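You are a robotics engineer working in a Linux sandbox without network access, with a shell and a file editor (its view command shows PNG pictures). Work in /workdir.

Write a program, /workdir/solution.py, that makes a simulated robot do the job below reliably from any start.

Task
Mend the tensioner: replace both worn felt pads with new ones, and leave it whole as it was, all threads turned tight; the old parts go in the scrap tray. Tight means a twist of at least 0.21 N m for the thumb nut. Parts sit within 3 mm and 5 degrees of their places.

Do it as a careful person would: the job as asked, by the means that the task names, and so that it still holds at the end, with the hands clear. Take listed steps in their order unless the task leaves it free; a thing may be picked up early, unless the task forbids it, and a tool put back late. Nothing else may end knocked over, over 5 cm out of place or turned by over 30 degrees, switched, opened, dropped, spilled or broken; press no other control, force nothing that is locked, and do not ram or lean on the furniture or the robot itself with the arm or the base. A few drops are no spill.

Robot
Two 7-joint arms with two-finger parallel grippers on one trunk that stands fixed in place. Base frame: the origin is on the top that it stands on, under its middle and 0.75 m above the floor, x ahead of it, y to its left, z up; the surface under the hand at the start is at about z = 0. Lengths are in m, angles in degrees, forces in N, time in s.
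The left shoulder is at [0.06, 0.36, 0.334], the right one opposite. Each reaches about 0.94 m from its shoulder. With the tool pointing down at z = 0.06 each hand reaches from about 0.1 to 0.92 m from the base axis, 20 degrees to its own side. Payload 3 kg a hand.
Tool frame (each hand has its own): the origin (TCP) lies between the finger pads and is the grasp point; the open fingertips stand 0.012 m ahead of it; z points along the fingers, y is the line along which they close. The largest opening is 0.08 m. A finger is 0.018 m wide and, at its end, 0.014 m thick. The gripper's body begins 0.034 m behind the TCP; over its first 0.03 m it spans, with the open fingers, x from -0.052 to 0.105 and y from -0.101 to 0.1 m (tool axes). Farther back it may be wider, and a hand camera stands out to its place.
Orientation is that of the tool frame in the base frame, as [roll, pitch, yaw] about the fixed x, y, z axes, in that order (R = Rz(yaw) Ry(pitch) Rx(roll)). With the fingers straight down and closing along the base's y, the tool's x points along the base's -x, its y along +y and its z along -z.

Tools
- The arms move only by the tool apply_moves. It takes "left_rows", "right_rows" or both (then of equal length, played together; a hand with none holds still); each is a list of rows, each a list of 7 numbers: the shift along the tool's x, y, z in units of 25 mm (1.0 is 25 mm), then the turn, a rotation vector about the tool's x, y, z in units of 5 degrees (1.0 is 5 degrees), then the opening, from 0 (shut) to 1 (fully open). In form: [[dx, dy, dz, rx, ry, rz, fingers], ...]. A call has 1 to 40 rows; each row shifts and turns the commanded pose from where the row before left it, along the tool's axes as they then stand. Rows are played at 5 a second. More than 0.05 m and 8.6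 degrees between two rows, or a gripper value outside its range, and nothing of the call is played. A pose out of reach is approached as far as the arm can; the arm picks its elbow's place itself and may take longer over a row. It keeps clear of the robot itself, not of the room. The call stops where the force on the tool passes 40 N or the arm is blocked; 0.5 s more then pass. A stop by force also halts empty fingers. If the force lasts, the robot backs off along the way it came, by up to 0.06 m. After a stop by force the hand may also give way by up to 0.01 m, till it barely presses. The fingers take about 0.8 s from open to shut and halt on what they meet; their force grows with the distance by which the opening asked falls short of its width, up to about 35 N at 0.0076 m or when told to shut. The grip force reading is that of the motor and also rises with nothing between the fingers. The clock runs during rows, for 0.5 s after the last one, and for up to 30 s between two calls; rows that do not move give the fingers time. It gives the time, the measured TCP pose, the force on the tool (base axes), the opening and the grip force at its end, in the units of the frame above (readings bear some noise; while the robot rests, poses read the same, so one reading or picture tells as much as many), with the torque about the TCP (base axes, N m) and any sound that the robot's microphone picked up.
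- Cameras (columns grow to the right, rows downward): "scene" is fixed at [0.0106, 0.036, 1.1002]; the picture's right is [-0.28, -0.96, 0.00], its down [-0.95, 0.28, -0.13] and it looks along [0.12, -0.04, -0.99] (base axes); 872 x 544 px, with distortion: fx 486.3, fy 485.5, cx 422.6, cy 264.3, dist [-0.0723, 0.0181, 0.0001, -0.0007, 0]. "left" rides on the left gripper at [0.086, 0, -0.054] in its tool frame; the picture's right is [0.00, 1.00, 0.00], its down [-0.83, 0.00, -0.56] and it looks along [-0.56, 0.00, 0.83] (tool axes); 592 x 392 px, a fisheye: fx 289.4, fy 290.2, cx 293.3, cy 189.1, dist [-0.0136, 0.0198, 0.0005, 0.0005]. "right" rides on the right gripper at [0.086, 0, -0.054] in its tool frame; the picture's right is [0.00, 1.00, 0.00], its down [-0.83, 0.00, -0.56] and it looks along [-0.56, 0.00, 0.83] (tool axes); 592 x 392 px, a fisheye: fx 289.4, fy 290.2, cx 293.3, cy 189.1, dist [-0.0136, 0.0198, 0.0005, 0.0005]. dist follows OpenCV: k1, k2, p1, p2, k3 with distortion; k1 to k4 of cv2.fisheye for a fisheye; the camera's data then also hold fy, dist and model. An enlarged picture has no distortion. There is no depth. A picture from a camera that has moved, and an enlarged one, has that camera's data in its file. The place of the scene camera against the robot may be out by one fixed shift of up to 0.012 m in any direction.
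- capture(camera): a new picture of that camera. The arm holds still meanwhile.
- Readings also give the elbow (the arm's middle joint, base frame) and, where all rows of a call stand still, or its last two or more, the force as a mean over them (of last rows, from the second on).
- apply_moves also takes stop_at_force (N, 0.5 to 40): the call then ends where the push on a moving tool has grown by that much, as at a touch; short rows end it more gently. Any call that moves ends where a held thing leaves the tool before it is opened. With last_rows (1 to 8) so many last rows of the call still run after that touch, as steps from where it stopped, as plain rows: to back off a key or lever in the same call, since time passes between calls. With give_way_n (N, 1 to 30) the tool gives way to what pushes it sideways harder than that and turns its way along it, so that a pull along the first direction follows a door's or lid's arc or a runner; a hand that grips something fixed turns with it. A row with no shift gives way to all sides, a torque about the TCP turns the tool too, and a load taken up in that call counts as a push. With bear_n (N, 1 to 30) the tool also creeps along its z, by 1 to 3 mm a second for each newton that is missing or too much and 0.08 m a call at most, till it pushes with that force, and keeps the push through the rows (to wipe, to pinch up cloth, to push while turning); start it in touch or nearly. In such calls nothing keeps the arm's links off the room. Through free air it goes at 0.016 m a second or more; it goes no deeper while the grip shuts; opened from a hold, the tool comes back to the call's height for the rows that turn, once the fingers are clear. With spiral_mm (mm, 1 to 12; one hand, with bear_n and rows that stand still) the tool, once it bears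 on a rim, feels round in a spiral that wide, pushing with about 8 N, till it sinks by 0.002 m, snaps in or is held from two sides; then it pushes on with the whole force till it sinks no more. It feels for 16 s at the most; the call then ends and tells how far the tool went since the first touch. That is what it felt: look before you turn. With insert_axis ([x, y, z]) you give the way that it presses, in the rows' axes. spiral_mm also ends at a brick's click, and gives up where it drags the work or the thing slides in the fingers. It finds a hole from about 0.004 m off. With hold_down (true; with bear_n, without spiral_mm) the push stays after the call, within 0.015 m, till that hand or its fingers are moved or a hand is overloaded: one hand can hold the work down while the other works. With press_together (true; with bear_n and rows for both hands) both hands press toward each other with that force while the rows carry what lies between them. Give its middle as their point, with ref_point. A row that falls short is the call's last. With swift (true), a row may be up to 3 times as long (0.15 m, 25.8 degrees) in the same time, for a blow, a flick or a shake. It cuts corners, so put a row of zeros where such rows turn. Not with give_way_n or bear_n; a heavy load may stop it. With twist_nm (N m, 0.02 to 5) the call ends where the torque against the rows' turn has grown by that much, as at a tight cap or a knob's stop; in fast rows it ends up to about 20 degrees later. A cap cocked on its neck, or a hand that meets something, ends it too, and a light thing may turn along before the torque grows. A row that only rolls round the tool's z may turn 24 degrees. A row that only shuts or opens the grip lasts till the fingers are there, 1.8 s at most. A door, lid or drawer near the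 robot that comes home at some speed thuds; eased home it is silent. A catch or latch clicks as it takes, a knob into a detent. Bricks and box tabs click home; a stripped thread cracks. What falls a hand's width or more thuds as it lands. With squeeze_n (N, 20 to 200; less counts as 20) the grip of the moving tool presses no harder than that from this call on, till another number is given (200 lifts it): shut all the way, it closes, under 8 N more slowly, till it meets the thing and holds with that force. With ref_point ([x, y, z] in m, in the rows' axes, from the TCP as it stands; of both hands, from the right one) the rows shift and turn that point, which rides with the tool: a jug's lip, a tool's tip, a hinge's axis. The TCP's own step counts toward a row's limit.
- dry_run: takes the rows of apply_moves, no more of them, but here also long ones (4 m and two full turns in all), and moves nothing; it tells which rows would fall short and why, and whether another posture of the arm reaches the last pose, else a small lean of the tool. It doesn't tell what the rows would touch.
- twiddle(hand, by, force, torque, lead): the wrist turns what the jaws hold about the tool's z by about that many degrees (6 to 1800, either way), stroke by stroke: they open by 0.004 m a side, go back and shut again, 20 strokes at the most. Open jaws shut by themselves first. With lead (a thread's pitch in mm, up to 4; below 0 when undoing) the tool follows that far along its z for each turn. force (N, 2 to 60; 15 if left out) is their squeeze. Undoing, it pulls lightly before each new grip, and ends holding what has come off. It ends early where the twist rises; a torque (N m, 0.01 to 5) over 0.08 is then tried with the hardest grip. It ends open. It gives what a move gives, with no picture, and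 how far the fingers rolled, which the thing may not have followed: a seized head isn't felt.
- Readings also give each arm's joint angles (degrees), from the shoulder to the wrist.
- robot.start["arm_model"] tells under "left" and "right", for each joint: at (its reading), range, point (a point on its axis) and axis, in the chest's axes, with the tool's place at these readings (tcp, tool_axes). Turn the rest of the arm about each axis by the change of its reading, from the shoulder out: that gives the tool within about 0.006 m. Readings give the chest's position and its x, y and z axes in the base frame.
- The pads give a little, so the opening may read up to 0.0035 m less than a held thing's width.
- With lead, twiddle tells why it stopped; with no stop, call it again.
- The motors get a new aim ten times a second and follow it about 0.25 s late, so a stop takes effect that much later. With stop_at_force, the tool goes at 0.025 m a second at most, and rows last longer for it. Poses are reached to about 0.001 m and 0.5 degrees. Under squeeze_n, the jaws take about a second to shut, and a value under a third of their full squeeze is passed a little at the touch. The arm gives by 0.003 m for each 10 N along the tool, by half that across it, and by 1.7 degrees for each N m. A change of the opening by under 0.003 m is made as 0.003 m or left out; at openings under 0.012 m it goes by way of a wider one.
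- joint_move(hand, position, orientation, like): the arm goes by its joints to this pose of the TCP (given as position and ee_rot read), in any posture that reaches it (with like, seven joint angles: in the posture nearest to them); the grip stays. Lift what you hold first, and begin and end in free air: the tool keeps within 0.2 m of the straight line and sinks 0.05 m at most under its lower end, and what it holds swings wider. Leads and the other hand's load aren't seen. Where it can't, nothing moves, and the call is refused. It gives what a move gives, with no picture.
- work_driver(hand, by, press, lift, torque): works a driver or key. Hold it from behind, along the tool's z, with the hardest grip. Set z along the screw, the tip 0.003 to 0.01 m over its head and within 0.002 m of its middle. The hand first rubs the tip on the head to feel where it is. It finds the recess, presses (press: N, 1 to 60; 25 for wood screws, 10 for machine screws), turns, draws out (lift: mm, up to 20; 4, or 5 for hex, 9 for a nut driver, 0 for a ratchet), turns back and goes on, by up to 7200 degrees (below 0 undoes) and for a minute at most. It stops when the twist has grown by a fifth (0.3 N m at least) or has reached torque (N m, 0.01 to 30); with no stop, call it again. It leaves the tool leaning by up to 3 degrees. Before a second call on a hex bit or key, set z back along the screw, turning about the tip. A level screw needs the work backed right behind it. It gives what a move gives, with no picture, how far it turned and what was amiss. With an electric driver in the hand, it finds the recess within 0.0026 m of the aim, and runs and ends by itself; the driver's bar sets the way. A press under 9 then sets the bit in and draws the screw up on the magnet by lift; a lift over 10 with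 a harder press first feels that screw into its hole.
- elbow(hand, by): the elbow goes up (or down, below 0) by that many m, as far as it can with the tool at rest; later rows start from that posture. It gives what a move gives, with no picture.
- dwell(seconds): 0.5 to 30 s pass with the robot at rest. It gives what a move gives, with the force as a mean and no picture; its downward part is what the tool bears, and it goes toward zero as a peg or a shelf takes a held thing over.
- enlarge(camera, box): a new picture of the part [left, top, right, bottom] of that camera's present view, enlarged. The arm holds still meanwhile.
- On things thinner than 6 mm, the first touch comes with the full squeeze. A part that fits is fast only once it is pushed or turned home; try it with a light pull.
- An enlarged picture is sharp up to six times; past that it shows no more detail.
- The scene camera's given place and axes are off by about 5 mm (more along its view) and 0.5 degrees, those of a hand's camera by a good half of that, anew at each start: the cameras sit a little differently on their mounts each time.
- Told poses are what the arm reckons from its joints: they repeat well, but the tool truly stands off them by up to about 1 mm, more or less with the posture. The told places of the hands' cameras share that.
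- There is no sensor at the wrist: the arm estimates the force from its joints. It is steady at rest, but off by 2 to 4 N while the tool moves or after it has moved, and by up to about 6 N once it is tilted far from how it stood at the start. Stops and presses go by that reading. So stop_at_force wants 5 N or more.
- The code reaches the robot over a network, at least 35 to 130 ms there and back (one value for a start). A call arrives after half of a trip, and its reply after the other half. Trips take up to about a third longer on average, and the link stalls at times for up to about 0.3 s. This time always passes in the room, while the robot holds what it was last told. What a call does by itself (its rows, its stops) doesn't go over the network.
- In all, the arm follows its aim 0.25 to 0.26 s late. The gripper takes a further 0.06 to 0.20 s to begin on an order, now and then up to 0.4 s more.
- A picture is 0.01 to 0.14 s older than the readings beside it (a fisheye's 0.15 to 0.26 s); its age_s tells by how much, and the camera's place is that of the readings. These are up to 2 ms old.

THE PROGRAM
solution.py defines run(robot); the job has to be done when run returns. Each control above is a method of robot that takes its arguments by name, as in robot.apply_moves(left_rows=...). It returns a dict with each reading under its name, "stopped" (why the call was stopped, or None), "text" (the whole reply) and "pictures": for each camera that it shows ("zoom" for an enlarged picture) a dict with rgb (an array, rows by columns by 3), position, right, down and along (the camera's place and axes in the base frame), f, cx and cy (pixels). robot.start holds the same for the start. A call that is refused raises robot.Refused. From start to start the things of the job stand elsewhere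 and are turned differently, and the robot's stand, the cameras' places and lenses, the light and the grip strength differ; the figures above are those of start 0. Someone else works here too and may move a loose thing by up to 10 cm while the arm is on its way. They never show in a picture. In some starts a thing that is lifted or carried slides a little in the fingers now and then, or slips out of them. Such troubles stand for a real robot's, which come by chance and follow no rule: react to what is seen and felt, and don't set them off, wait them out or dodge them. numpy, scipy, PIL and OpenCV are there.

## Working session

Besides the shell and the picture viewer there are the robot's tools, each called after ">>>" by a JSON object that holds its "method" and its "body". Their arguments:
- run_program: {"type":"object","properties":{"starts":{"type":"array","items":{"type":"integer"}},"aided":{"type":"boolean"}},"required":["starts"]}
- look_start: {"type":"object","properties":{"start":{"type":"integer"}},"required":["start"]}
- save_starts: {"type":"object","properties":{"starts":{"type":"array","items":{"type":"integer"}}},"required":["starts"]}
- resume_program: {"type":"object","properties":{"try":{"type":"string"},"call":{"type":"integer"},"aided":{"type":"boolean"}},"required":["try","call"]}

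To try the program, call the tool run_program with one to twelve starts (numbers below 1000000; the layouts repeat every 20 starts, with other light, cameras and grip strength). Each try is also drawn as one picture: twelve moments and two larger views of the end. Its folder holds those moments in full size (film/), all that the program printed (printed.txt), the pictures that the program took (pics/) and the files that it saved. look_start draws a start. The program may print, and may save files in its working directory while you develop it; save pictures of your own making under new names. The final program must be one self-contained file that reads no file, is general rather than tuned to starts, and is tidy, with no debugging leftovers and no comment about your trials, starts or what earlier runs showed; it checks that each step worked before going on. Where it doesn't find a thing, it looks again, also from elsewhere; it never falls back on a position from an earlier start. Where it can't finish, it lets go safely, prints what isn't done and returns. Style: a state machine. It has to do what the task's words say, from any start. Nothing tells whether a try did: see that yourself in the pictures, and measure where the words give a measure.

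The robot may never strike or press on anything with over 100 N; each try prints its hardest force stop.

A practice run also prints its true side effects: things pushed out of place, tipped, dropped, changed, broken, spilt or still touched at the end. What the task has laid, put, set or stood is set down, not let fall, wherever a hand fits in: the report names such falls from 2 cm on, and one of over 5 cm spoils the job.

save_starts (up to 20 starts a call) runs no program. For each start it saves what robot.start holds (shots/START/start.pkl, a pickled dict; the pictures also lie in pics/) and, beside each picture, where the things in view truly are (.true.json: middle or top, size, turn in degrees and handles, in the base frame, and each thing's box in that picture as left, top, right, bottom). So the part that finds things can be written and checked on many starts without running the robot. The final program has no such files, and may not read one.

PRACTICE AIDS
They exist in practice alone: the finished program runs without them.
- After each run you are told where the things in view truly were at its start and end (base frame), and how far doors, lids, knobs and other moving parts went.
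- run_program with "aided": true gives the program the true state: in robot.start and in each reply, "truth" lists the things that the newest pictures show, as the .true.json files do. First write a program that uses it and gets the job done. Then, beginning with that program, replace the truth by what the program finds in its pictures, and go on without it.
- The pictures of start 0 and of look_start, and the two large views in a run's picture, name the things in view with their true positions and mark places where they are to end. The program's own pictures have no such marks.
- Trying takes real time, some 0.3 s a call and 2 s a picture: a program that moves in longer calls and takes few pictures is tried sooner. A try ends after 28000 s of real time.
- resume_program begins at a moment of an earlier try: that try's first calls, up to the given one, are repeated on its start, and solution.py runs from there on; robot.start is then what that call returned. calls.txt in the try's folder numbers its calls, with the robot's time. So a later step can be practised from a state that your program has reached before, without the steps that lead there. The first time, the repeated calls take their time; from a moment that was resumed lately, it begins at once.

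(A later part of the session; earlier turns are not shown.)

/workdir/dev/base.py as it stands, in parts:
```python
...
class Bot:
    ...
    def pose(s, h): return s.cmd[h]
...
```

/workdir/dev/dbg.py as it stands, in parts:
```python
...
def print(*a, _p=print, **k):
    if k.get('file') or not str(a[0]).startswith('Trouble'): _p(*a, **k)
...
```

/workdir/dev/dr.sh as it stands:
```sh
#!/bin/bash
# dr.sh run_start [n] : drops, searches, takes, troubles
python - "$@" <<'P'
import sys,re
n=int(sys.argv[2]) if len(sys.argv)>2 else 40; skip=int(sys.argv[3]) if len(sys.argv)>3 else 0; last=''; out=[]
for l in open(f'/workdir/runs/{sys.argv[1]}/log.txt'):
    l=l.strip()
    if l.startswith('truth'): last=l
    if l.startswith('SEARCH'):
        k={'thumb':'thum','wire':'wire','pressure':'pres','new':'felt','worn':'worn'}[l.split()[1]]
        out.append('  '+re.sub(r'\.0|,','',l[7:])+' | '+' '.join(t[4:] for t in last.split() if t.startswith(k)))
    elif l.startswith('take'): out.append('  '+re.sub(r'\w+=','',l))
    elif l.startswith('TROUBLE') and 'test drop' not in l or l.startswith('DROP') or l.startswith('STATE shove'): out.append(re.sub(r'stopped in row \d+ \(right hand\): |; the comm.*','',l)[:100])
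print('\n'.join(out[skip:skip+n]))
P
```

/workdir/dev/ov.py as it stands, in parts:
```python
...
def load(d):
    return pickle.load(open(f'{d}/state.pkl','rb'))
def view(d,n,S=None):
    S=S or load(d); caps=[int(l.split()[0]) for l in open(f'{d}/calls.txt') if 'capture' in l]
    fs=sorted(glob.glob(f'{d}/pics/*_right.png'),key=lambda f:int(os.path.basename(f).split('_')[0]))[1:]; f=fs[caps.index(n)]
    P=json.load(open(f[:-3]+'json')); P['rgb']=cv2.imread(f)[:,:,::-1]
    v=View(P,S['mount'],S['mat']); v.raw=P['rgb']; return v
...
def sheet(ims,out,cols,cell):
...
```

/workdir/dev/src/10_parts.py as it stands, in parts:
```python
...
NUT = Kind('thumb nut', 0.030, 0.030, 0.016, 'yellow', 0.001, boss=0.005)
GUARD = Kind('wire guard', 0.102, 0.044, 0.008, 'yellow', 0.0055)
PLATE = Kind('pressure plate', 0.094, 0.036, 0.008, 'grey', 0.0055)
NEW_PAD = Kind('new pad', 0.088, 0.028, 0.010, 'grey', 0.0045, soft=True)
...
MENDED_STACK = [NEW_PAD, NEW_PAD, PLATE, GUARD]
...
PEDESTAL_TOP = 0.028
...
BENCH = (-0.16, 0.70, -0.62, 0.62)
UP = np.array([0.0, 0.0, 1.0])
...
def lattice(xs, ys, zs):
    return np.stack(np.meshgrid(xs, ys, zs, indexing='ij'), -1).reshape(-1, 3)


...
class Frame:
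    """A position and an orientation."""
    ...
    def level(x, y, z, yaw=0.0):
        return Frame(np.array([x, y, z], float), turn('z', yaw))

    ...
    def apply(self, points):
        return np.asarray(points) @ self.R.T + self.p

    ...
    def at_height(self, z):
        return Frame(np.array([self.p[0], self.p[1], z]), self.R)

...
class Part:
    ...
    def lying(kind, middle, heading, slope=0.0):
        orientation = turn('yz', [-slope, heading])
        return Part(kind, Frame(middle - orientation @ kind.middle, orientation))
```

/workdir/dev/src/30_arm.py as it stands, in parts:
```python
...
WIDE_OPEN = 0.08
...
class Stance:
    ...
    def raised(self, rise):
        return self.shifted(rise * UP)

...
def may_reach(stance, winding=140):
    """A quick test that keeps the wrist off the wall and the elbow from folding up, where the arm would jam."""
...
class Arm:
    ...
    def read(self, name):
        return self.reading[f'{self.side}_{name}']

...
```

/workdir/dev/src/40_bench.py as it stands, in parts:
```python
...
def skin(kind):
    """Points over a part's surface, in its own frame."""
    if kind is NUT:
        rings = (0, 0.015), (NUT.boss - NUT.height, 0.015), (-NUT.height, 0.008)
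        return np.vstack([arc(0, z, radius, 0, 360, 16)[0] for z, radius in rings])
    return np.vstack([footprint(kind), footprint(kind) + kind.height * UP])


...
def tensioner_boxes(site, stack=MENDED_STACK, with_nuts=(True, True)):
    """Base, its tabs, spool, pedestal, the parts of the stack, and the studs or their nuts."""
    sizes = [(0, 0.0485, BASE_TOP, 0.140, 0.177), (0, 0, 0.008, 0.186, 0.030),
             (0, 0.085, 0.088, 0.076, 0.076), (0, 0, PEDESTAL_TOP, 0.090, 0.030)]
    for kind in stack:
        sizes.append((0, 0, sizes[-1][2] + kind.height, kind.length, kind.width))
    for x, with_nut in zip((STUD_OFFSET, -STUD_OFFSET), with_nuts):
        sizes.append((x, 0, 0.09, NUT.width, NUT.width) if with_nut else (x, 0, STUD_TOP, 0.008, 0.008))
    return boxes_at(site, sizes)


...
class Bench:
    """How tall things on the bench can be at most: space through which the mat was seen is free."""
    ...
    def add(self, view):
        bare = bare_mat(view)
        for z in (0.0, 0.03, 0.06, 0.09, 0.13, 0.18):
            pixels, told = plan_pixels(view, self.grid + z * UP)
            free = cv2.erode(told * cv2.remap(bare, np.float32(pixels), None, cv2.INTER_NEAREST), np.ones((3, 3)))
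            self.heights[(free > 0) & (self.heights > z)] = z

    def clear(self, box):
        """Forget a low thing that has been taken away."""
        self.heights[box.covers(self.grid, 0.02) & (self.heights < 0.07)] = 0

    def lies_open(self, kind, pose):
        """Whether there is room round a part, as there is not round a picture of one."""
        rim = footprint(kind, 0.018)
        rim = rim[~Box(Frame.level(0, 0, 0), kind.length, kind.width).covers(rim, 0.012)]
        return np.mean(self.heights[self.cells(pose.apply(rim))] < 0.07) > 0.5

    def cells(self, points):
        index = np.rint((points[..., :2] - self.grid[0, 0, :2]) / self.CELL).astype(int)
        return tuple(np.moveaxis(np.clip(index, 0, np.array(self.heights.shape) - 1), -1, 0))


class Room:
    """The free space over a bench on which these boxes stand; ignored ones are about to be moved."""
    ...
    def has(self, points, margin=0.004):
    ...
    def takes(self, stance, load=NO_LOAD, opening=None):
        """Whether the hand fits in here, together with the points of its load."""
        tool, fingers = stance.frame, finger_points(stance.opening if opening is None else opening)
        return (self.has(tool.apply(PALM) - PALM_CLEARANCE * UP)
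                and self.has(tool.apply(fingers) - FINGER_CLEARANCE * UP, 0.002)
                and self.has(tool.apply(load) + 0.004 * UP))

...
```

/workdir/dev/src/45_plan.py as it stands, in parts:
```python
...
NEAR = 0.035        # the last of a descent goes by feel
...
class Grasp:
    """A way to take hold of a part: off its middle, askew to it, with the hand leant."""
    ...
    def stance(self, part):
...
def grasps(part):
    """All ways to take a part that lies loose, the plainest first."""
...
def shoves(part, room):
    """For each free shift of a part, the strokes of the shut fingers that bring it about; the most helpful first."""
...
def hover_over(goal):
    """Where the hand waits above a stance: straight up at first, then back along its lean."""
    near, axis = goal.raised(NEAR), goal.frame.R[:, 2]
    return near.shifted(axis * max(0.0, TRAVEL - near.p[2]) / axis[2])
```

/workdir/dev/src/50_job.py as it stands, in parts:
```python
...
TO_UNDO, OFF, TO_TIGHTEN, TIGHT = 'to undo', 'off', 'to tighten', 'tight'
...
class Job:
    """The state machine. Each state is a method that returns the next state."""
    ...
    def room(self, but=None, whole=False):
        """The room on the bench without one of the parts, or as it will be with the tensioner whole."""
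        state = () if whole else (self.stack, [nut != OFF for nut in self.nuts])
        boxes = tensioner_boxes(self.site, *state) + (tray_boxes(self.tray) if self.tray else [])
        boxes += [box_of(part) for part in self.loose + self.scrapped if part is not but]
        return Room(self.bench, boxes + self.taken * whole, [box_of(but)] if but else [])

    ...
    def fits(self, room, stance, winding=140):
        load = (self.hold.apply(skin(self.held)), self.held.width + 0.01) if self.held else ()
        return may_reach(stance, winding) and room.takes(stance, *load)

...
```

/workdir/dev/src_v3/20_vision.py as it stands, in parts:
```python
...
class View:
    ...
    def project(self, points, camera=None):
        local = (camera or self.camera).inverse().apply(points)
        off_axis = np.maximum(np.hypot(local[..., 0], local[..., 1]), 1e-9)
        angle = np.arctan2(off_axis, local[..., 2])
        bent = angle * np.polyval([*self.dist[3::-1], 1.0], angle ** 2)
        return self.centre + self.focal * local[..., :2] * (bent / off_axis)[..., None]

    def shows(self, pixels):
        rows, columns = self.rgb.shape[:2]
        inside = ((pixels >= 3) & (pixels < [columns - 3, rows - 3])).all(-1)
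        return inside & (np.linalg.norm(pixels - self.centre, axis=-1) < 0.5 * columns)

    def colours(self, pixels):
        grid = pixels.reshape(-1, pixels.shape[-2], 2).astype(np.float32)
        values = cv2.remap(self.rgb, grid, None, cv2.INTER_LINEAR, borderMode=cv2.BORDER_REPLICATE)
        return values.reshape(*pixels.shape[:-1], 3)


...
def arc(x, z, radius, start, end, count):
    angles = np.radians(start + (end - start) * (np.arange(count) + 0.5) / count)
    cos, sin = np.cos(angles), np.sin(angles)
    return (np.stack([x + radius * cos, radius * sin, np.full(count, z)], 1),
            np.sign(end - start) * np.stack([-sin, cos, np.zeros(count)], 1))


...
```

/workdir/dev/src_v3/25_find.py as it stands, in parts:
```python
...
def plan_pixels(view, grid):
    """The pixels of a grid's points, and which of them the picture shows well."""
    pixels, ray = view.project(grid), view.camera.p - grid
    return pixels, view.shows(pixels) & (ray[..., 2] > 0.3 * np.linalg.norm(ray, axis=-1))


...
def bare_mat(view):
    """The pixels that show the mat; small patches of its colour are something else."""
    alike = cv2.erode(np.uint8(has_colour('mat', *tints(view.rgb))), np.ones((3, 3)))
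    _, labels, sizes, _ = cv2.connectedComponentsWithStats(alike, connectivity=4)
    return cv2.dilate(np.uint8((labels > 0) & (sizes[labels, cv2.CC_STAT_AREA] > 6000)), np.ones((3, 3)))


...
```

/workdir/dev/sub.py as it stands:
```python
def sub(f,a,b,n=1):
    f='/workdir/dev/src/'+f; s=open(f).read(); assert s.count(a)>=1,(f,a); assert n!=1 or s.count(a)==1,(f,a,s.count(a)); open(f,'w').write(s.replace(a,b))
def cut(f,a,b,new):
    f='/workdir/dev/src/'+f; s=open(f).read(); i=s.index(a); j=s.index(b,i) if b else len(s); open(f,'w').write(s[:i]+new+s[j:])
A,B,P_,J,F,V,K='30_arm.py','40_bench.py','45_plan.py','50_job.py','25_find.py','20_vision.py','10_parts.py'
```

```bash
cd /workdir/dev; cat dbg.py t_g.py ov.py; cat sj.sh dq.sh; ls ../runs | tail -12
```

```text
# ======================= development only =======================
import os as _os, time as _time, pickle as _pickle, traceback as _tb
_LOG = open('log.txt', 'w')
def _log(*a): print(*a, file=_LOG, flush=True)
def _f(fr): return '(%s|%s)' % (' '.join('%.1f' % v for v in fr.p * 1000), ' '.join('%.1f' % v for v in Rotation.from_matrix(fr.R).as_euler('xyz', degrees=True)))
class _Proxy:
    def __init__(s, r): s.r = r; s.start = r.start; s.Refused = r.Refused; s.n = 0; s.t = 0; s.dry = 0; s.truth = None; s.pic = 0
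    def __getattr__(s, name):
        def call(**kw):
            s.n += 1
            out = getattr(s.r, name)(**kw)
            if name == 'dry_run':
                s.dry += 1; m = out.get('right hand would fall short')
                if m: _log('   dry', s.n, m[m.index('('):][:90])
            elif name == 'capture':
                s.truth = out.get('truth'); s.pic = s.n
                if s.truth: _log('   truth', s.n, ' '.join('%s%s/%s/%s' % (t['name'].split()[0][:4], [round(v * 1000) for v in t.get('centre', t.get('top'))], t['yaw'], t.get('tilt', 0)) for t in s.truth if t['name'] not in ('leaflet', 'stock carton')).replace(', ', ','))
            else:
                s.t = out['t']
                extra = [l for l in out['text'].split('\n') if not l.startswith(('left', 'right', 'chest', 't:', 'head', 'stopped', 'stops so'))]
                _log('   %d t%.1f' % (s.n, s.t), {k: (len(v) if k.endswith('rows') else v) for k, v in kw.items() if k in ('right_rows', 'stop_at_force', 'bear_n', 'twist_nm')}, [round(v * 1000, 1) for v in out['right_position']], out['right_ee_rot'], 'F', out['right_contact_force'], 'Mz', out['right_moment'][2], 'op', out['right_opening'], out['right_finger_force'], 'J', [round(a) for a in out['right_joint angles']], (out['stopped'] or '')[30:90], extra or '')
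            return out
        return call
_P = None
_look = Job.look
def look(self):
    v = _look(self); v.n = _P.pic; v.tool = self.arm.frame
    return v
Job.look = look
_support = support
_SEEN = []
def support(view, kind, pose, uprights=()):
    s = _support(view, kind, pose, uprights)
    c = top_colours(view, kind, pose); r, _, b = np.median(c / c[:, 1:2], axis=0); g = c[:, 1]
    _log('  see', view.n, kind.name, _f(pose), 'sup %.2f r%.2f b%.2f g%.0f groove%.2f' % (s, r, b, np.median(g), g[6:15].min() / min(np.median(g[:6]), np.median(g[15:]))))
    _SEEN.append(dict(n=view.n, kind=kind.name, w=kind.width, p=pose.p, R=pose.R, up=list(uprights), s=s, state=_P.state, tool=(view.tool.p, view.tool.R), truth=_P.truth if view.n == _P.pic else None))
    return s
_check = Job.measure_hold
def measure_hold(self):
    r = _check(self); _log('  hold', r, self.held.name, _f(plain_hold(self.held).inverse() @ self.hold)); return r
Job.measure_hold = measure_hold
_srun = Search.run
def _search_run(self):
    pose, sure = _srun(self); part = Part(self.kind, pose)
    _log('  SEARCH', self.kind.name, [v.n for v in self.views], 'sure %.2f' % sure, (pose.apply([0, 0, -self.kind.height / 2]) * 1000).round().tolist(), 'tilt %.0f bearing %.0f' % (part.tilt, part.bearing))
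    _SEARCHES.append(dict(ns=[v.n for v in self.views], kind=self.kind.name, p=pose.p, R=pose.R, sure=sure, spot=self.cells[len(self.cells) // 2, len(self.cells) // 2, 0], boxes=[(b.pose.p, b.pose.R, b.length, b.width) for b in _ROOM[0].boxes], heights=_ROOM[0].heights.astype(np.float16), truth=_P.truth))
    return pose, sure
Search.run = _search_run
_SEARCHES, _ROOM = [], [None]
_sinit = Search.__init__
def _search_init(self, views, kind, spot, room):
    _ROOM[0] = room; _sinit(self, views, kind, spot, room)
Search.__init__ = _search_init
_take = Job.take
def take(self, part, grasp):
    _log('  take', part.kind.name, 'tilt %.0f' % part.tilt, grasp); return _take(self, part, grasp)
Job.take = take
def print(*a, _p=print, **k):
    if k.get('file') or not str(a[0]).startswith('Trouble'): _p(*a, **k)
def _wrap_state(name):
    f = getattr(Job, name)
    def g(self):
        _P.state = name; c0 = _time.process_time()
        _log('STATE', name, 'call', _P.n, 't%.0f' % _P.t, 'held', self.held and self.held.name, [k.name.split()[0] for k in self.stack], self.nuts, self.half_turns, 'loose', [(p.kind.name, (p.pose.p[:2] * 1000).round().tolist()) for p in self.loose], 'dry', _P.dry, 'cpu%.0f' % c0)
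        if name == 'decide':
            _pickle.dump({k: v for k, v in self.__dict__.items() if k in ('mount', 'mat')} | dict(searches=_SEARCHES, seen=_SEEN, heights=self.bench.heights), open('state.pkl', 'wb'))
        try: return f(self)
        except (Trouble, self.robot.Refused) as e:
            _log('TROUBLE', name, _P.n, str(e)[:200]); raise
    g.__name__ = name
    setattr(Job, name, g)
for _n in STATES: _wrap_state(_n)
def run(robot):
    global _P
    _P = _Proxy(robot); _P.state = ''
    job = _P.job = Job(_P)
    try: job.run()
    except Exception:
        _log(_tb.format_exc()); print(_tb.format_exc()[-400:])
    _pickle.dump(dict(mount=job.mount, mat=job.mat, searches=_SEARCHES, seen=_SEEN, heights=job.bench.heights), open('state.pkl', 'wb'))
    _log('END t%.0f calls %d dry %d' % (_P.t, _P.n, _P.dry))
exec(open('/workdir/dev/ov.py').read().split("if __name__")[0]); exec(open('/workdir/dev/src/50_job.py').read())
import time
class R:
    start={f'{s}_{k}':v for s in('left','right') for k,v in dict(position=[.3,0,.3],ee_rot=[180,0,-90],opening=.03).items()}
d='/workdir/runs/042_start510'; S=load(d); j=Job(R); j.bench.heights=S['heights']; j.site=Frame.level(.287,-.02,.064,-90); j.tray=Frame.level(.307,-.31,.028,-90)
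j.stack=MENDED_STACK[:2]; j.nuts=[OFF,OFF]
for nuts in ([Part(NUT,Frame.level(.193,-.044,.016))],[]):
  part=Part(PLATE,Frame.level(.223,-.019,.008,-96)); j.loose=[part]+nuts; room=j.room(but=part)
  print([g for g in grasps(part) if g.stance(part).opening<.08 and room.takes(g.stance(part),opening=.036) and j.fits(room,g.stance(part))][:2])
  for o in shoves(part,room):
    o=list(o); L=[s for s in o if all(j.fits(room,e) for e in s)]
    print(len(o),len(L),(o[0][1].p-o[0][0].p).round(3), sum(j.fits(room,s) for s,e in o), sum(j.fits(room,e) for s,e in o), sorted({(round(s.pitch),round(s.heading)) for s,_ in L[:40]})[:6])
# ov.py rundir out cols cell [n or n:kindprefix]...   overlays of logged sightings
import pickle,glob,sys,json,os
for f in sorted(glob.glob('/workdir/dev/src/[0-4]*.py')): exec(open(f).read())
KINDS={k.name:k for k in (NUT,GUARD,PLATE,NEW_PAD,WORN_PAD,TRAY)}
def kind_of(s):
    k=KINDS[s['kind']]; return replace(k,width=s.get('w',k.width)) if k.soft else k
def load(d):
    return pickle.load(open(f'{d}/state.pkl','rb'))
def view(d,n,S=None):
    S=S or load(d); caps=[int(l.split()[0]) for l in open(f'{d}/calls.txt') if 'capture' in l]
    fs=sorted(glob.glob(f'{d}/pics/*_right.png'),key=lambda f:int(os.path.basename(f).split('_')[0]))[1:]; f=fs[caps.index(n)]
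    P=json.load(open(f[:-3]+'json')); P['rgb']=cv2.imread(f)[:,:,::-1]
    v=View(P,S['mount'],S['mat']); v.raw=P['rgb']; return v
def draw(v,kind,pose,up=(),s=3,pad=25):
    e=Edges(v,kind,pose,2.5,up); im=cv2.resize(v.raw[:,:,::-1],None,fx=s,fy=s,interpolation=cv2.INTER_CUBIC).copy()
    if len(e.pixels)==0: return im
    o,t=e.peaks()
    for p,oo,tt in zip(e.pixels,o,t): cv2.circle(im,tuple(((p+.5)*s-.5).round().astype(int).tolist()),2,(0,0,255) if abs(oo)>1 or tt<.2 else (255,0,0),-1)
    m=(e.pixels.min(0)+e.pixels.max(0))/2; h=np.ptp(e.pixels,axis=0).max()/2+pad
    a=np.maximum((m-h)*s,0).astype(int); b=((m+h)*s).astype(int)
    return im[a[1]:b[1],a[0]:b[0]]
def sheet(ims,out,cols,cell):
    rows=[]
    ims2=[]
    for im,t in ims:
        k=cell/max(im.shape[:2]); im=cv2.resize(im,None,fx=k,fy=k,interpolation=cv2.INTER_AREA)[:cell,:cell].copy(); cv2.putText(im,t,(4,14),0,.45,(255,0,255),1); ims2.append(im)
    for i in range(0,len(ims2),cols):
        r=ims2[i:i+cols]; o=np.zeros((max(x.shape[0] for x in r),cell*cols,3),np.uint8)
        for j,x in enumerate(r): o[:x.shape[0],j*cell:j*cell+x.shape[1]]=x
        rows.append(o)
    cv2.imwrite(out,np.vstack(rows))
if __name__=='__main__':
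    out,cols,cell=sys.argv[1],int(sys.argv[2]),int(sys.argv[3]); ims=[]
    for a in sys.argv[4:]:
        if a.startswith('runs/'): d='/workdir/'+a; S=load(d); continue
        if a=='map':
            h=S['heights']; ims.append((cv2.applyColorMap(np.uint8(h[::-1,::-1]/.28*255),cv2.COLORMAP_JET).repeat(3,0).repeat(3,1),'map')); continue
        n,_,k=a.partition(':'); n=int(n); v=view(d,n,S)
        ss=[s for s in S['seen'] if s['n']==n and s['kind'].startswith(k)] if k!='raw' else []
        if not ss: ims.append((v.raw[:,:,::-1].copy(),f'{d[-3:]} {n}'))
        for s in ss[:1]: ims.append((draw(v,kind_of(s),Frame(s['p'],s['R']),s['up']),f"{d[-3:]} {n} {s['kind']} {s['s']:.2f}"))
    sheet(ims,out,cols,cell)
#!/bin/bash
for d in /workdir/runs/$1_*; do b=$(basename $d); echo "== $b j3: $(python - $d <<'P'
import sys,re
st=None;out=[];J=None
for l in open(sys.argv[1]+'/log.txt'):
    m=re.search(r'J \[(.*?)\]',l)
    if m: J=[int(a) for a in m.group(1).split(',')]
    if l.startswith('STATE decide') and J: out.append(J[2])
print(*out[::2])
P
)"; ./dq.sh $b ${2:-12}; done
#!/bin/bash
# dq.sh run_start [n] [skip] : like dr.sh but compact, repeats merged
/workdir/dev/dr.sh $1 9999 | grep -v "take .* tilt 0 Grasp(0.0\|take .* tilt 0 Grasp(0, 0, 0, 0" | sed -E 's/\[([0-9]+) [0-9 ]*\] sure/#\1/; s/ held None.*//; s/STATE //; s/TROUBLE /T /; s/ \| .*\[28[6-8],[-0-9]*,(33|43|52|60)\][^ ]*$//' | awk '{k=$0; gsub(/[0-9]+/,"",k); if (k==p) n++; else {if (n) print "   x" n+1; n=0; print}; p=k} END {if (n) print "   x" n+1}' | cut -c1-120 | tail -n +$((${3:-0}+1)) | head -${2:-30}
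042_start510
043_start503
044_start600
044_start601
044_start602
044_start603
044_start604
044_start605
044_start606
044_start607
044_start608
044_start609
```

```bash
cd /workdir/dev; ./dq.sh 044_start604 60
```

```text
T set_aside 61 the held thing left the tool
  thumb nut #70 0.31 [242 72 69] tilt 49 bearing 88 | [237,162,72]/-90.0/0 [418,77,9]/-94.0/12
  thumb nut #90 0.29 [230 194 29] tilt 100 bearing -92 | [237,162,72]/-90.0/0 [418,77,9]/-94.0/12
T search 106 the thumb nut is not near where it was
  thumb nut #454 0.32 [260 139 76] tilt 75 bearing 179 | [237,98,72]/-111.0/0 [418,77,9]/-94.0/12
  thumb nut #474 0.28 [234 134 79] tilt 140 bearing -1 | [237,98,72]/-111.0/0 [418,77,9]/-94.0/12
T search 490 the thumb nut is not near where it was
shove call 495 t793
  thumb nut #499 0.62 [417 77 10] tilt 14 bearing -177 | [237,98,72]/-111.0/0 [418,77,9]/-94.0/12
T shove 515 there is no room for the hand
shove call 520 t821
T shove 520 there is no room for the hand
shove call 525 t824
T shove 525 there is no room for the hand
shove call 530 t828
T shove 530 there is no room for the hand
shove call 535 t832
T shove 535 there is no room for the hand
shove call 540 t835
T shove 540 there is no room for the hand
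shove call 545 t839
T shove 545 there is no room for the hand
shove call 550 t842
T shove 550 there is no room for the hand
shove call 555 t846
T shove 555 there is no room for the hand
shove call 560 t849
T shove 560 there is no room for the hand
shove call 565 t853
T shove 565 there is no room for the hand
shove call 570 t856
T shove 570 there is no room for the hand
shove call 575 t860
T shove 575 there is no room for the hand
shove call 580 t863
T shove 580 there is no room for the hand
shove call 585 t867
T shove 585 there is no room for the hand
shove call 590 t870
T shove 590 there is no room for the hand
shove call 595 t874
T shove 595 there is no room for the hand
shove call 600 t877
T shove 600 there is no room for the hand
```

```bash
cd /workdir/dev; ls ../runs/044_start604 ../runs/044_start604/film; python ov.py /tmp/a.png 3 520 runs/044_start604 499:raw 503:raw 507:raw 511:raw map 2>&1 | tail -3; grep -n "capture" ../runs/044_start604/calls.txt | tail -8 | cut -c1-60
```

```text
../runs/044_start604:
calls.txt
film
film.png
log.txt
pics
printed.txt
solution.py
state.pkl

../runs/044_start604/film:
00_0s.png
01_37s.png
02_74s.png
03_100s.png
04_144s.png
05_211s.png
06_298s.png
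07_412s.png
08_574s.png
09_676s.png
10_790s.png
11_879s.png
482:482 775.0 s capture
486:486 778.3 s capture
490:490 781.6 s capture
499:499 796.0 s capture
503:503 799.3 s capture
507:507 802.7 s capture
511:511 806.8 s capture
515:515 810.1 s capture
```

View /tmp/a.png

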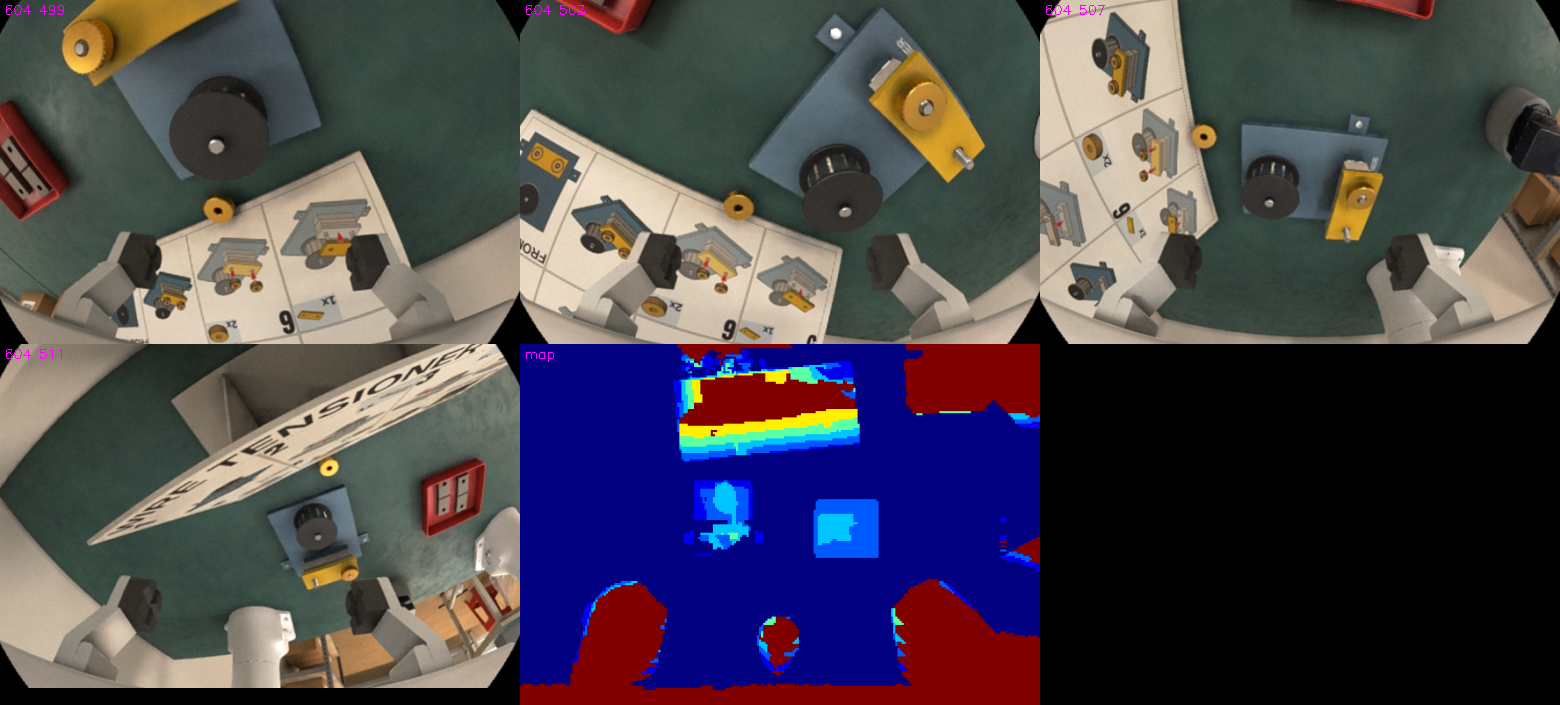

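```bash
cd /workdir/dev; cat > t_g2.py <<'E'
exec(open('/workdir/dev/ov.py').read().split("if __name__")[0]); exec(open('/workdir/dev/src/50_job.py').read())
import time
class R:
    start={f'{s}_{k}':v for s in('left','right') for k,v in dict(position=[.3,0,.3],ee_rot=[180,0,-90],opening=.03).items()}
d='/workdir/runs/044_start604'; S=load(d); j=Job(R)
caps=[int(l.split()[0]) for l in open(f'{d}/calls.txt') if 'capture' in l]
views=[view(d,n,S) for n in caps]
def add(self, view, levels):
    bare = bare_mat(view)
    for z in levels:
        pixels, told = plan_pixels(view, self.grid + z * UP)
        free = cv2.erode(told * cv2.remap(bare, np.float32(pixels), None, cv2.INTER_NEAREST), np.ones((3, 3)))
        self.heights[(free > 0) & (self.heights > z)] = z
j.site=Frame.level(.237,.13,.064,-90); j.tray=Frame.level(.257,-.16,.028,-90)
j.stack=MENDED_STACK; j.nuts=[TIGHT,OFF]
part=Part.lying(NUT,np.array([.417,.077,.012]),3,14); print(part.bearing, part.tilt)
for levels in ((0.0, 0.03, 0.06, 0.09, 0.13, 0.18), (0,.015,.03,.045,.06,.075,.09,.11,.13,.155,.18,.21,.24)):
    j.bench=Bench(); t=time.time()
    for v in views: add(j.bench,v,levels)
    print((time.time()-t)/len(views)); j.loose=[part]; room=j.room(but=part)
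    for y in (0.0,.077,.15): print([(round(x*1000),round(float(room.heights[j.bench.cells(np.array([x,y,0]))])*1000)) for x in np.arange(.39,.6,.015)])
    ok=[]
    for flip,pitch,depth in product(range(0,360,5),range(-25,45,5),(0.002,0,-.002,-.004)):
        g=Grasp(0,0,pitch,flip,depth,.008); s=g.stance(part)
        if room.takes(s): ok.append((round(s.heading),pitch,depth,may_reach(s)))
    print(len(ok),ok[:20])
E
python t_g2.py; grep -a "leaflet" ../runs/044_start604/printed.txt | head -3; grep -h -A8 '"leaflet"' ../shots/4/pics/*scene*.true.json | tr -d ' \n' | cut -c1-300
```

```text
-177.0 14.000000000000053
0.02800587813059489
[(390, 0), (405, 0), (420, 0), (435, 30), (450, 60), (465, 90), (480, 130), (495, 180), (510, 180), (525, 280), (540, 280), (555, 280), (570, 280), (585, 280)]
[(390, 0), (405, 0), (420, 0), (435, 0), (450, 90), (465, 130), (480, 180), (495, 180), (510, 280), (525, 280), (540, 280), (555, 280), (570, 280), (585, 280)]
[(390, 0), (405, 0), (420, 30), (435, 60), (450, 90), (465, 130), (480, 180), (495, 180), (510, 280), (525, 280), (540, 280), (555, 280), (570, 280), (585, 280)]
0 []
0.05801756815476851
[(390, 0), (405, 0), (420, 0), (435, 30), (450, 60), (465, 90), (480, 130), (495, 155), (510, 180), (525, 210), (540, 240), (555, 280), (570, 280), (585, 280)]
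[(390, 0), (405, 0), (420, 0), (435, 0), (450, 75), (465, 110), (480, 155), (495, 180), (510, 210), (525, 240), (540, 280), (555, 280), (570, 280), (585, 280)]
[(390, 0), (405, 0), (420, 30), (435, 60), (450, 90), (465, 130), (480, 155), (495, 180), (510, 210), (525, 240), (540, 280), (555, 280), (570, 280), (585, 280)]
0 []
{"time_s":0.0,"things":[{"name":"feltpad","centre":[0.093,0.159,0.005],"size":[0.088,0.028,0.01],"yaw":-30.0,"tilt":0,"foot_top_z":[0.0,0.01],"box":[338,330,379,362]},{"name":"feltpad","centre":[0.304,0.292,0.005],"size":[0.088,0.028,0.01],"yaw":-30.0,"tilt":0,"foot_top_z":[0.0,0.01],"box":[340,226,
```

```bash
cd /workdir/dev; nproc; cat > t_dead.py <<'E'
# t_dead.py run Tx Ty kind out : where a part lying flat can be grasped (green), shoved (yellow) or neither (red)
import sys,os
os.environ['OMP_NUM_THREADS']='1'; os.environ['OPENBLAS_NUM_THREADS']='1'
exec(open('/workdir/dev/ov.py').read().split("if __name__")[0]); exec(open('/workdir/dev/src/50_job.py').read())
cv2.setNumThreads(1)
import time, multiprocessing as mp
class R:
    start={f'{s}_{k}':v for s in('left','right') for k,v in dict(position=[.3,0,.3],ee_rot=[180,0,-90],opening=.03).items()}
d='/workdir/runs/'+sys.argv[1]; S=load(d); j=Job(R); T=np.array([float(sys.argv[2]),float(sys.argv[3])]); kind={k.name:k for k in (NUT,GUARD,PLATE,NEW_PAD)}[sys.argv[4]]
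caps=[int(l.split()[0]) for l in open(f'{d}/calls.txt') if 'capture' in l]
for n in caps: j.bench.add(view(d,n,S))
j.site=Frame.level(*T,.064,-90); j.tray=Frame.level(*(T+[.02,-.29]),.028,-90); j.stack=MENDED_STACK; j.nuts=[TIGHT,OFF]
base=j.room()
def ok(room,g): return all(j.fits(room,s) for s in (g,g.raised(NEAR),hover_over(g)))
def test(a):
    x,y,yaw=a; part=Part(kind,Frame.level(x,y,kind.height,yaw)); body=part.pose.apply(skin(kind))+.002*UP
    if not Room(Bench0,base.boxes).has(body,0) or (base.heights[j.bench.cells(body)]>.065).any() or (base.heights[j.bench.cells(part.middle)]>0): return 0
    j.loose=[part]; room=j.room(but=part)
    for g in grasps(part):
        s=g.stance(part)
        if s.opening<=WIDE_OPEN and room.takes(s,opening=kind.width) and ok(room,s): return 1
    for o in shoves(part,room):
        for s,e in o:
            if j.fits(room,e) and ok(room,s): return 2
    return 3
Bench0=Bench(); Bench0.heights[:]=0
rng=np.random.default_rng(0); step=float(os.environ.get('STEP',.015))
P=[(x,y,-90 if kind is NUT else rng.uniform(-180,0)) for x in np.arange(T[0]-.22,T[0]+.26,step) for y in np.arange(T[1]-.3,T[1]+.3,step)]
t=time.time()
with mp.Pool() as p: r=p.map(test,P,4)
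print(np.bincount(r), time.time()-t)
im=np.uint8(255-base.heights/.28*200)[...,None].repeat(3,2).repeat(4,0).repeat(4,1).copy()
for (x,y,_),k in zip(P,r):
    if k: cv2.circle(im,(int((y-BENCH[2])*800),int((x-BENCH[0])*800)),4,[0,(0,160,0),(0,200,255),(0,0,255)][k],-1)
cv2.imwrite(sys.argv[5],im[::-1,::-1][100:620,100:800])
E
timeout 550 python t_dead.py 044_start604 .237 .13 'thumb nut' /tmp/a.png
```

```text
2
[482 662   9 127] 20.12001872062683
```

View /tmp/a.png

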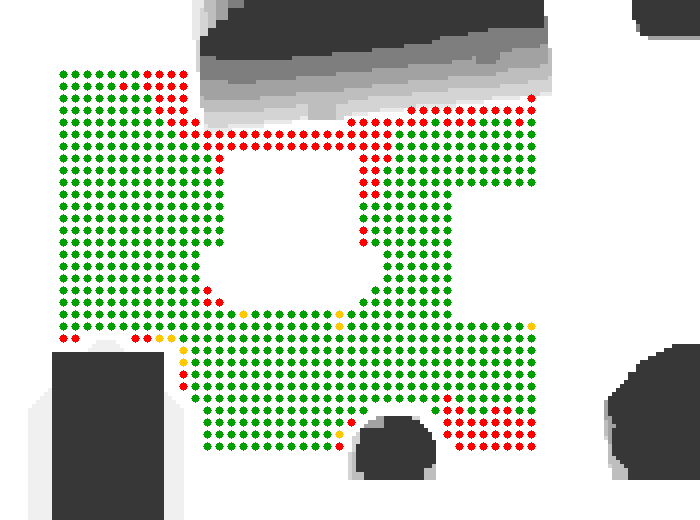

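```bash
cd /workdir/dev; cat > t_spool.py <<'E'
exec(open('/workdir/dev/ov.py').read().split("if __name__")[0])
d='/workdir/runs/044_start604'; S=load(d); site=Frame.level(.237,.13,0,-90)
ims=[]
for n in (499,503,507,511,466,470):
    v=view(d,n,S); s=4; im=cv2.resize(v.raw[:,:,::-1],None,fx=s,fy=s,interpolation=cv2.INTER_CUBIC); im=np.uint8(255*(im/255.)**.6).copy()
    allp=[]
    for r,z,c in ((.036,.078,(0,0,255)),(.005,.088,(255,0,0)),(.036,.016,(0,255,0))):
        p=v.project(site.apply(arc(0,z,r,0,360,40)[0]+[0,.085,0])); allp.append(p)
        for q in p: cv2.circle(im,tuple(((q+.5)*s-.5).round().astype(int).tolist()),2,c,-1)
    p=np.vstack(allp); m=(p.min(0)+p.max(0))/2; h=np.ptp(p,axis=0).max()/2+12
    a=np.maximum((m-h)*s,0).astype(int); b=((m+h)*s).astype(int)
    if im[a[1]:b[1],a[0]:b[0]].size: ims.append((im[a[1]:b[1],a[0]:b[0]],str(n)))
sheet(ims,'/tmp/a.png',3,360)
E
python t_spool.py; python - <<'E'
import json,glob
for t in json.load(open(glob.glob('/workdir/shots/4/pics/*scene*.true.json')[0]))['things']: print({k:v for k,v in t.items() if k!='box'})
E
```

```text
{'name': 'felt pad', 'centre': [0.093, 0.159, 0.005], 'size': [0.088, 0.028, 0.01], 'yaw': -30.0, 'tilt': 0, 'foot_top_z': [0.0, 0.01]}
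{'name': 'felt pad', 'centre': [0.304, 0.292, 0.005], 'size': [0.088, 0.028, 0.01], 'yaw': -30.0, 'tilt': 0, 'foot_top_z': [0.0, 0.01]}
{'name': 'pressure plate', 'centre': [0.237, 0.13, 0.052], 'size': [0.094, 0.036, 0.008], 'yaw': -90.0, 'tilt': 0, 'foot_top_z': [0.048, 0.056]}
{'name': 'wire guard', 'centre': [0.237, 0.13, 0.06], 'size': [0.102, 0.044, 0.008], 'yaw': -90.0, 'tilt': 0, 'foot_top_z': [0.056, 0.064]}
{'name': 'thumb nut', 'centre': [0.237, 0.162, 0.072], 'size': [0.03, 0.03, 0.016], 'yaw': -90.0, 'tilt': 0, 'foot_top_z': [0.064, 0.08]}
{'name': 'thumb nut', 'centre': [0.237, 0.098, 0.072], 'size': [0.03, 0.03, 0.016], 'yaw': -90.0, 'tilt': 0, 'foot_top_z': [0.064, 0.08]}
{'name': 'worn felt pad', 'centre': [0.237, 0.13, 0.033], 'size': [0.088, 0.028, 0.01], 'yaw': -90.0, 'tilt': 0, 'foot_top_z': [0.028, 0.038]}
{'name': 'worn felt pad', 'centre': [0.237, 0.13, 0.043], 'size': [0.088, 0.028, 0.01], 'yaw': -90.0, 'tilt': 0, 'foot_top_z': [0.038, 0.048]}
{'name': 'scrap tray', 'top': [0.257, -0.16, 0.004], 'size': [0.144, 0.124], 'yaw': -90.0}
{'name': 'leaflet', 'centre': [0.533, 0.029, 0.133], 'size': [0.42, 0.193, 0.265], 'yaw': -84.0, 'tilt': 0, 'foot_top_z': [0.0, 0.265]}
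{'name': 'scrap tray', 'centre': [0.257, -0.16, 0.014], 'size': [0.15, 0.13, 0.028], 'yaw': -90.0, 'tilt': 0, 'foot_top_z': [0.0, 0.028]}
```

View /tmp/a.png

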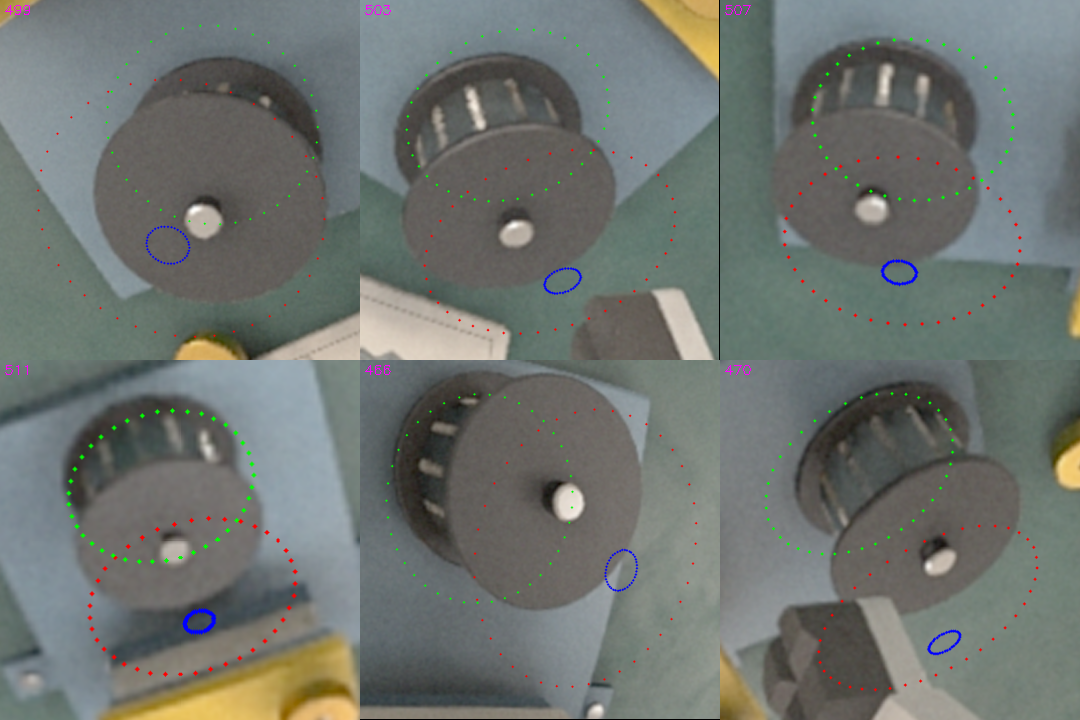

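```bash
cd /workdir/dev; cat > t_spool.py <<'E'
exec(open('/workdir/dev/ov.py').read().split("if __name__")[0])
import re
for run in ('044_start604','044_start600','044_start601','044_start602','044_start603','044_start605','044_start607','044_start609'):
    d='/workdir/runs/'+run; S=load(d)
    g=[s for s in S['seen'] if s['state']=='measure'][-1]; site=Frame(g['p'],g['R']).at_height(0)
    caps=[int(l.split()[0]) for l in open(f'{d}/calls.txt') if 'capture' in l]
    vs=[view(d,n,S) for n in caps[:12]+(caps[-5:] if '604' in run else [])]
    vs=[v for v in vs if v.shows(v.project(site.apply([0,.09,.06])))]
    G=lattice(np.arange(-.02,.02,.001),np.arange(.07,.115,.001),np.arange(.05,.095,.001)); sc=0
    def lum(v,P): return np.log(v.colours(v.project(site.apply(P)).reshape(-1,P.shape[-2] if P.ndim>2 else 45,2))[...,1]+5)
    for v in vs: sc=sc+lum(v,G).ravel()
    pin=G[np.argmax(sc)]
    best=[]
    for z in np.arange(.04,.08,.001):
        for r in np.arange(.025,.042,.0005):
            a=arc(0,z,1,0,360,45)[0]*[1,1,0]; c=np.array([pin[0],pin[1],z])
            best.append((np.mean([np.abs(lum(v,c+a*(r+.001))-lum(v,c+a*(r-.001))).mean() for v in vs]),z,r))
    print(run,len(vs),site.p.round(3),pin.round(3),np.round(max(best),4))
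E
python t_spool.py
```

```text
044_start604 13 [0.028 0.018 0.   ] [0.019 0.072 0.068] [0.0636 0.079  0.035 ]
044_start600 8 [0.106 0.09  0.   ] [-0.02   0.112  0.076] [0.0482 0.074  0.033 ]
044_start601 9 [ 0.4   -0.012  0.   ] [0.017 0.084 0.05 ] [0.1022 0.076  0.036 ]
044_start602 5 [0.622 0.465 0.   ] [0.013 0.109 0.05 ] [0.0599 0.041  0.026 ]
044_start603 4 [0.669 0.302 0.   ] [0.012 0.11  0.061] [0.0201 0.079  0.0255]
044_start605 7 [0.405 0.055 0.   ] [-0.004  0.108  0.075] [0.0478 0.075  0.0315]
044_start607 12 [0.131 0.118 0.   ] [-0.003  0.096  0.066] [0.0945 0.067  0.041 ]
044_start609 10 [0.025 0.023 0.   ] [-0.002  0.08   0.092] [0.0564 0.079  0.0315]
```

```bash
cd /workdir/dev; sed -i "s/if s\['state'\]=='measure'\]/if s['state']=='measure' and s['kind']=='wire guard']/" t_spool.py; python t_spool.py
```

```text
044_start604 15 [0.237 0.13  0.   ] [0.002 0.094 0.061] [0.1518 0.055  0.034 ]
044_start600 10 [0.287 0.079 0.   ] [0.003 0.094 0.06 ] [0.1868 0.054  0.0325]
044_start601 11 [ 0.286 -0.02   0.   ] [0.003 0.094 0.061] [0.1506 0.055  0.0345]
044_start602 11 [0.287 0.08  0.   ] [0.002 0.094 0.061] [0.226  0.055  0.0335]
044_start603 11 [ 0.287 -0.02   0.   ] [0.003 0.094 0.061] [0.1627 0.055  0.0345]
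044_start605 9 [0.287 0.03  0.   ] [0.003 0.094 0.061] [0.1214 0.054  0.0345]
044_start607 11 [0.237 0.08  0.   ] [0.003 0.094 0.061] [0.1881 0.055  0.0325]
044_start609 11 [0.287 0.03  0.   ] [0.003 0.093 0.062] [0.1527 0.056  0.0335]
```

```bash
cd /workdir/dev; cp -r src src_v4; cd src; python - <<'E'
exec(open('../sub.py').read())
sub(B,'''"""Base, its tabs, spool, pedestal, the parts''','''"""Base, its tabs, spool and pin, pedestal, the parts''')
sub(B,'''             (0, 0.085, 0.088, 0.076, 0.076), (0, 0, PEDESTAL_TOP, 0.090, 0.030)]''',
'''             (0.003, 0.094, 0.056, 0.066, 0.066), (0.003, 0.094, 0.062, 0.010, 0.010),
             (0, 0, PEDESTAL_TOP, 0.090, 0.030)]''')
E
cd ..; timeout 550 python t_dead.py 044_start604 .237 .13 'thumb nut' /tmp/a1.png
cd src; python - <<'E'
exec(open('../sub.py').read())
sub(B,"for z in (0.0, 0.03, 0.06, 0.09, 0.13, 0.18):","for z in (0.0, 0.02, 0.04, 0.055, 0.07, 0.09, 0.11, 0.14, 0.18, 0.23):")
sub(B,"(self.heights < 0.07)] = 0","(self.heights < 0.06)] = 0")
sub(B,"pose.apply(rim))] < 0.07) > 0.5","pose.apply(rim))] < 0.06) > 0.5")
E
cd ..; timeout 550 python t_dead.py 044_start604 .237 .13 'thumb nut' /tmp/a2.png; python -c "
import cv2,numpy as np
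cv2.imwrite('/tmp/a.png',np.hstack([cv2.imread(f'/tmp/a{i}.png')[40:480,40:560] for i in (1,2)]))"
```

```text
[482 666   9 123] 19.31548500061035
[483 680   9 108] 18.51848840713501
```

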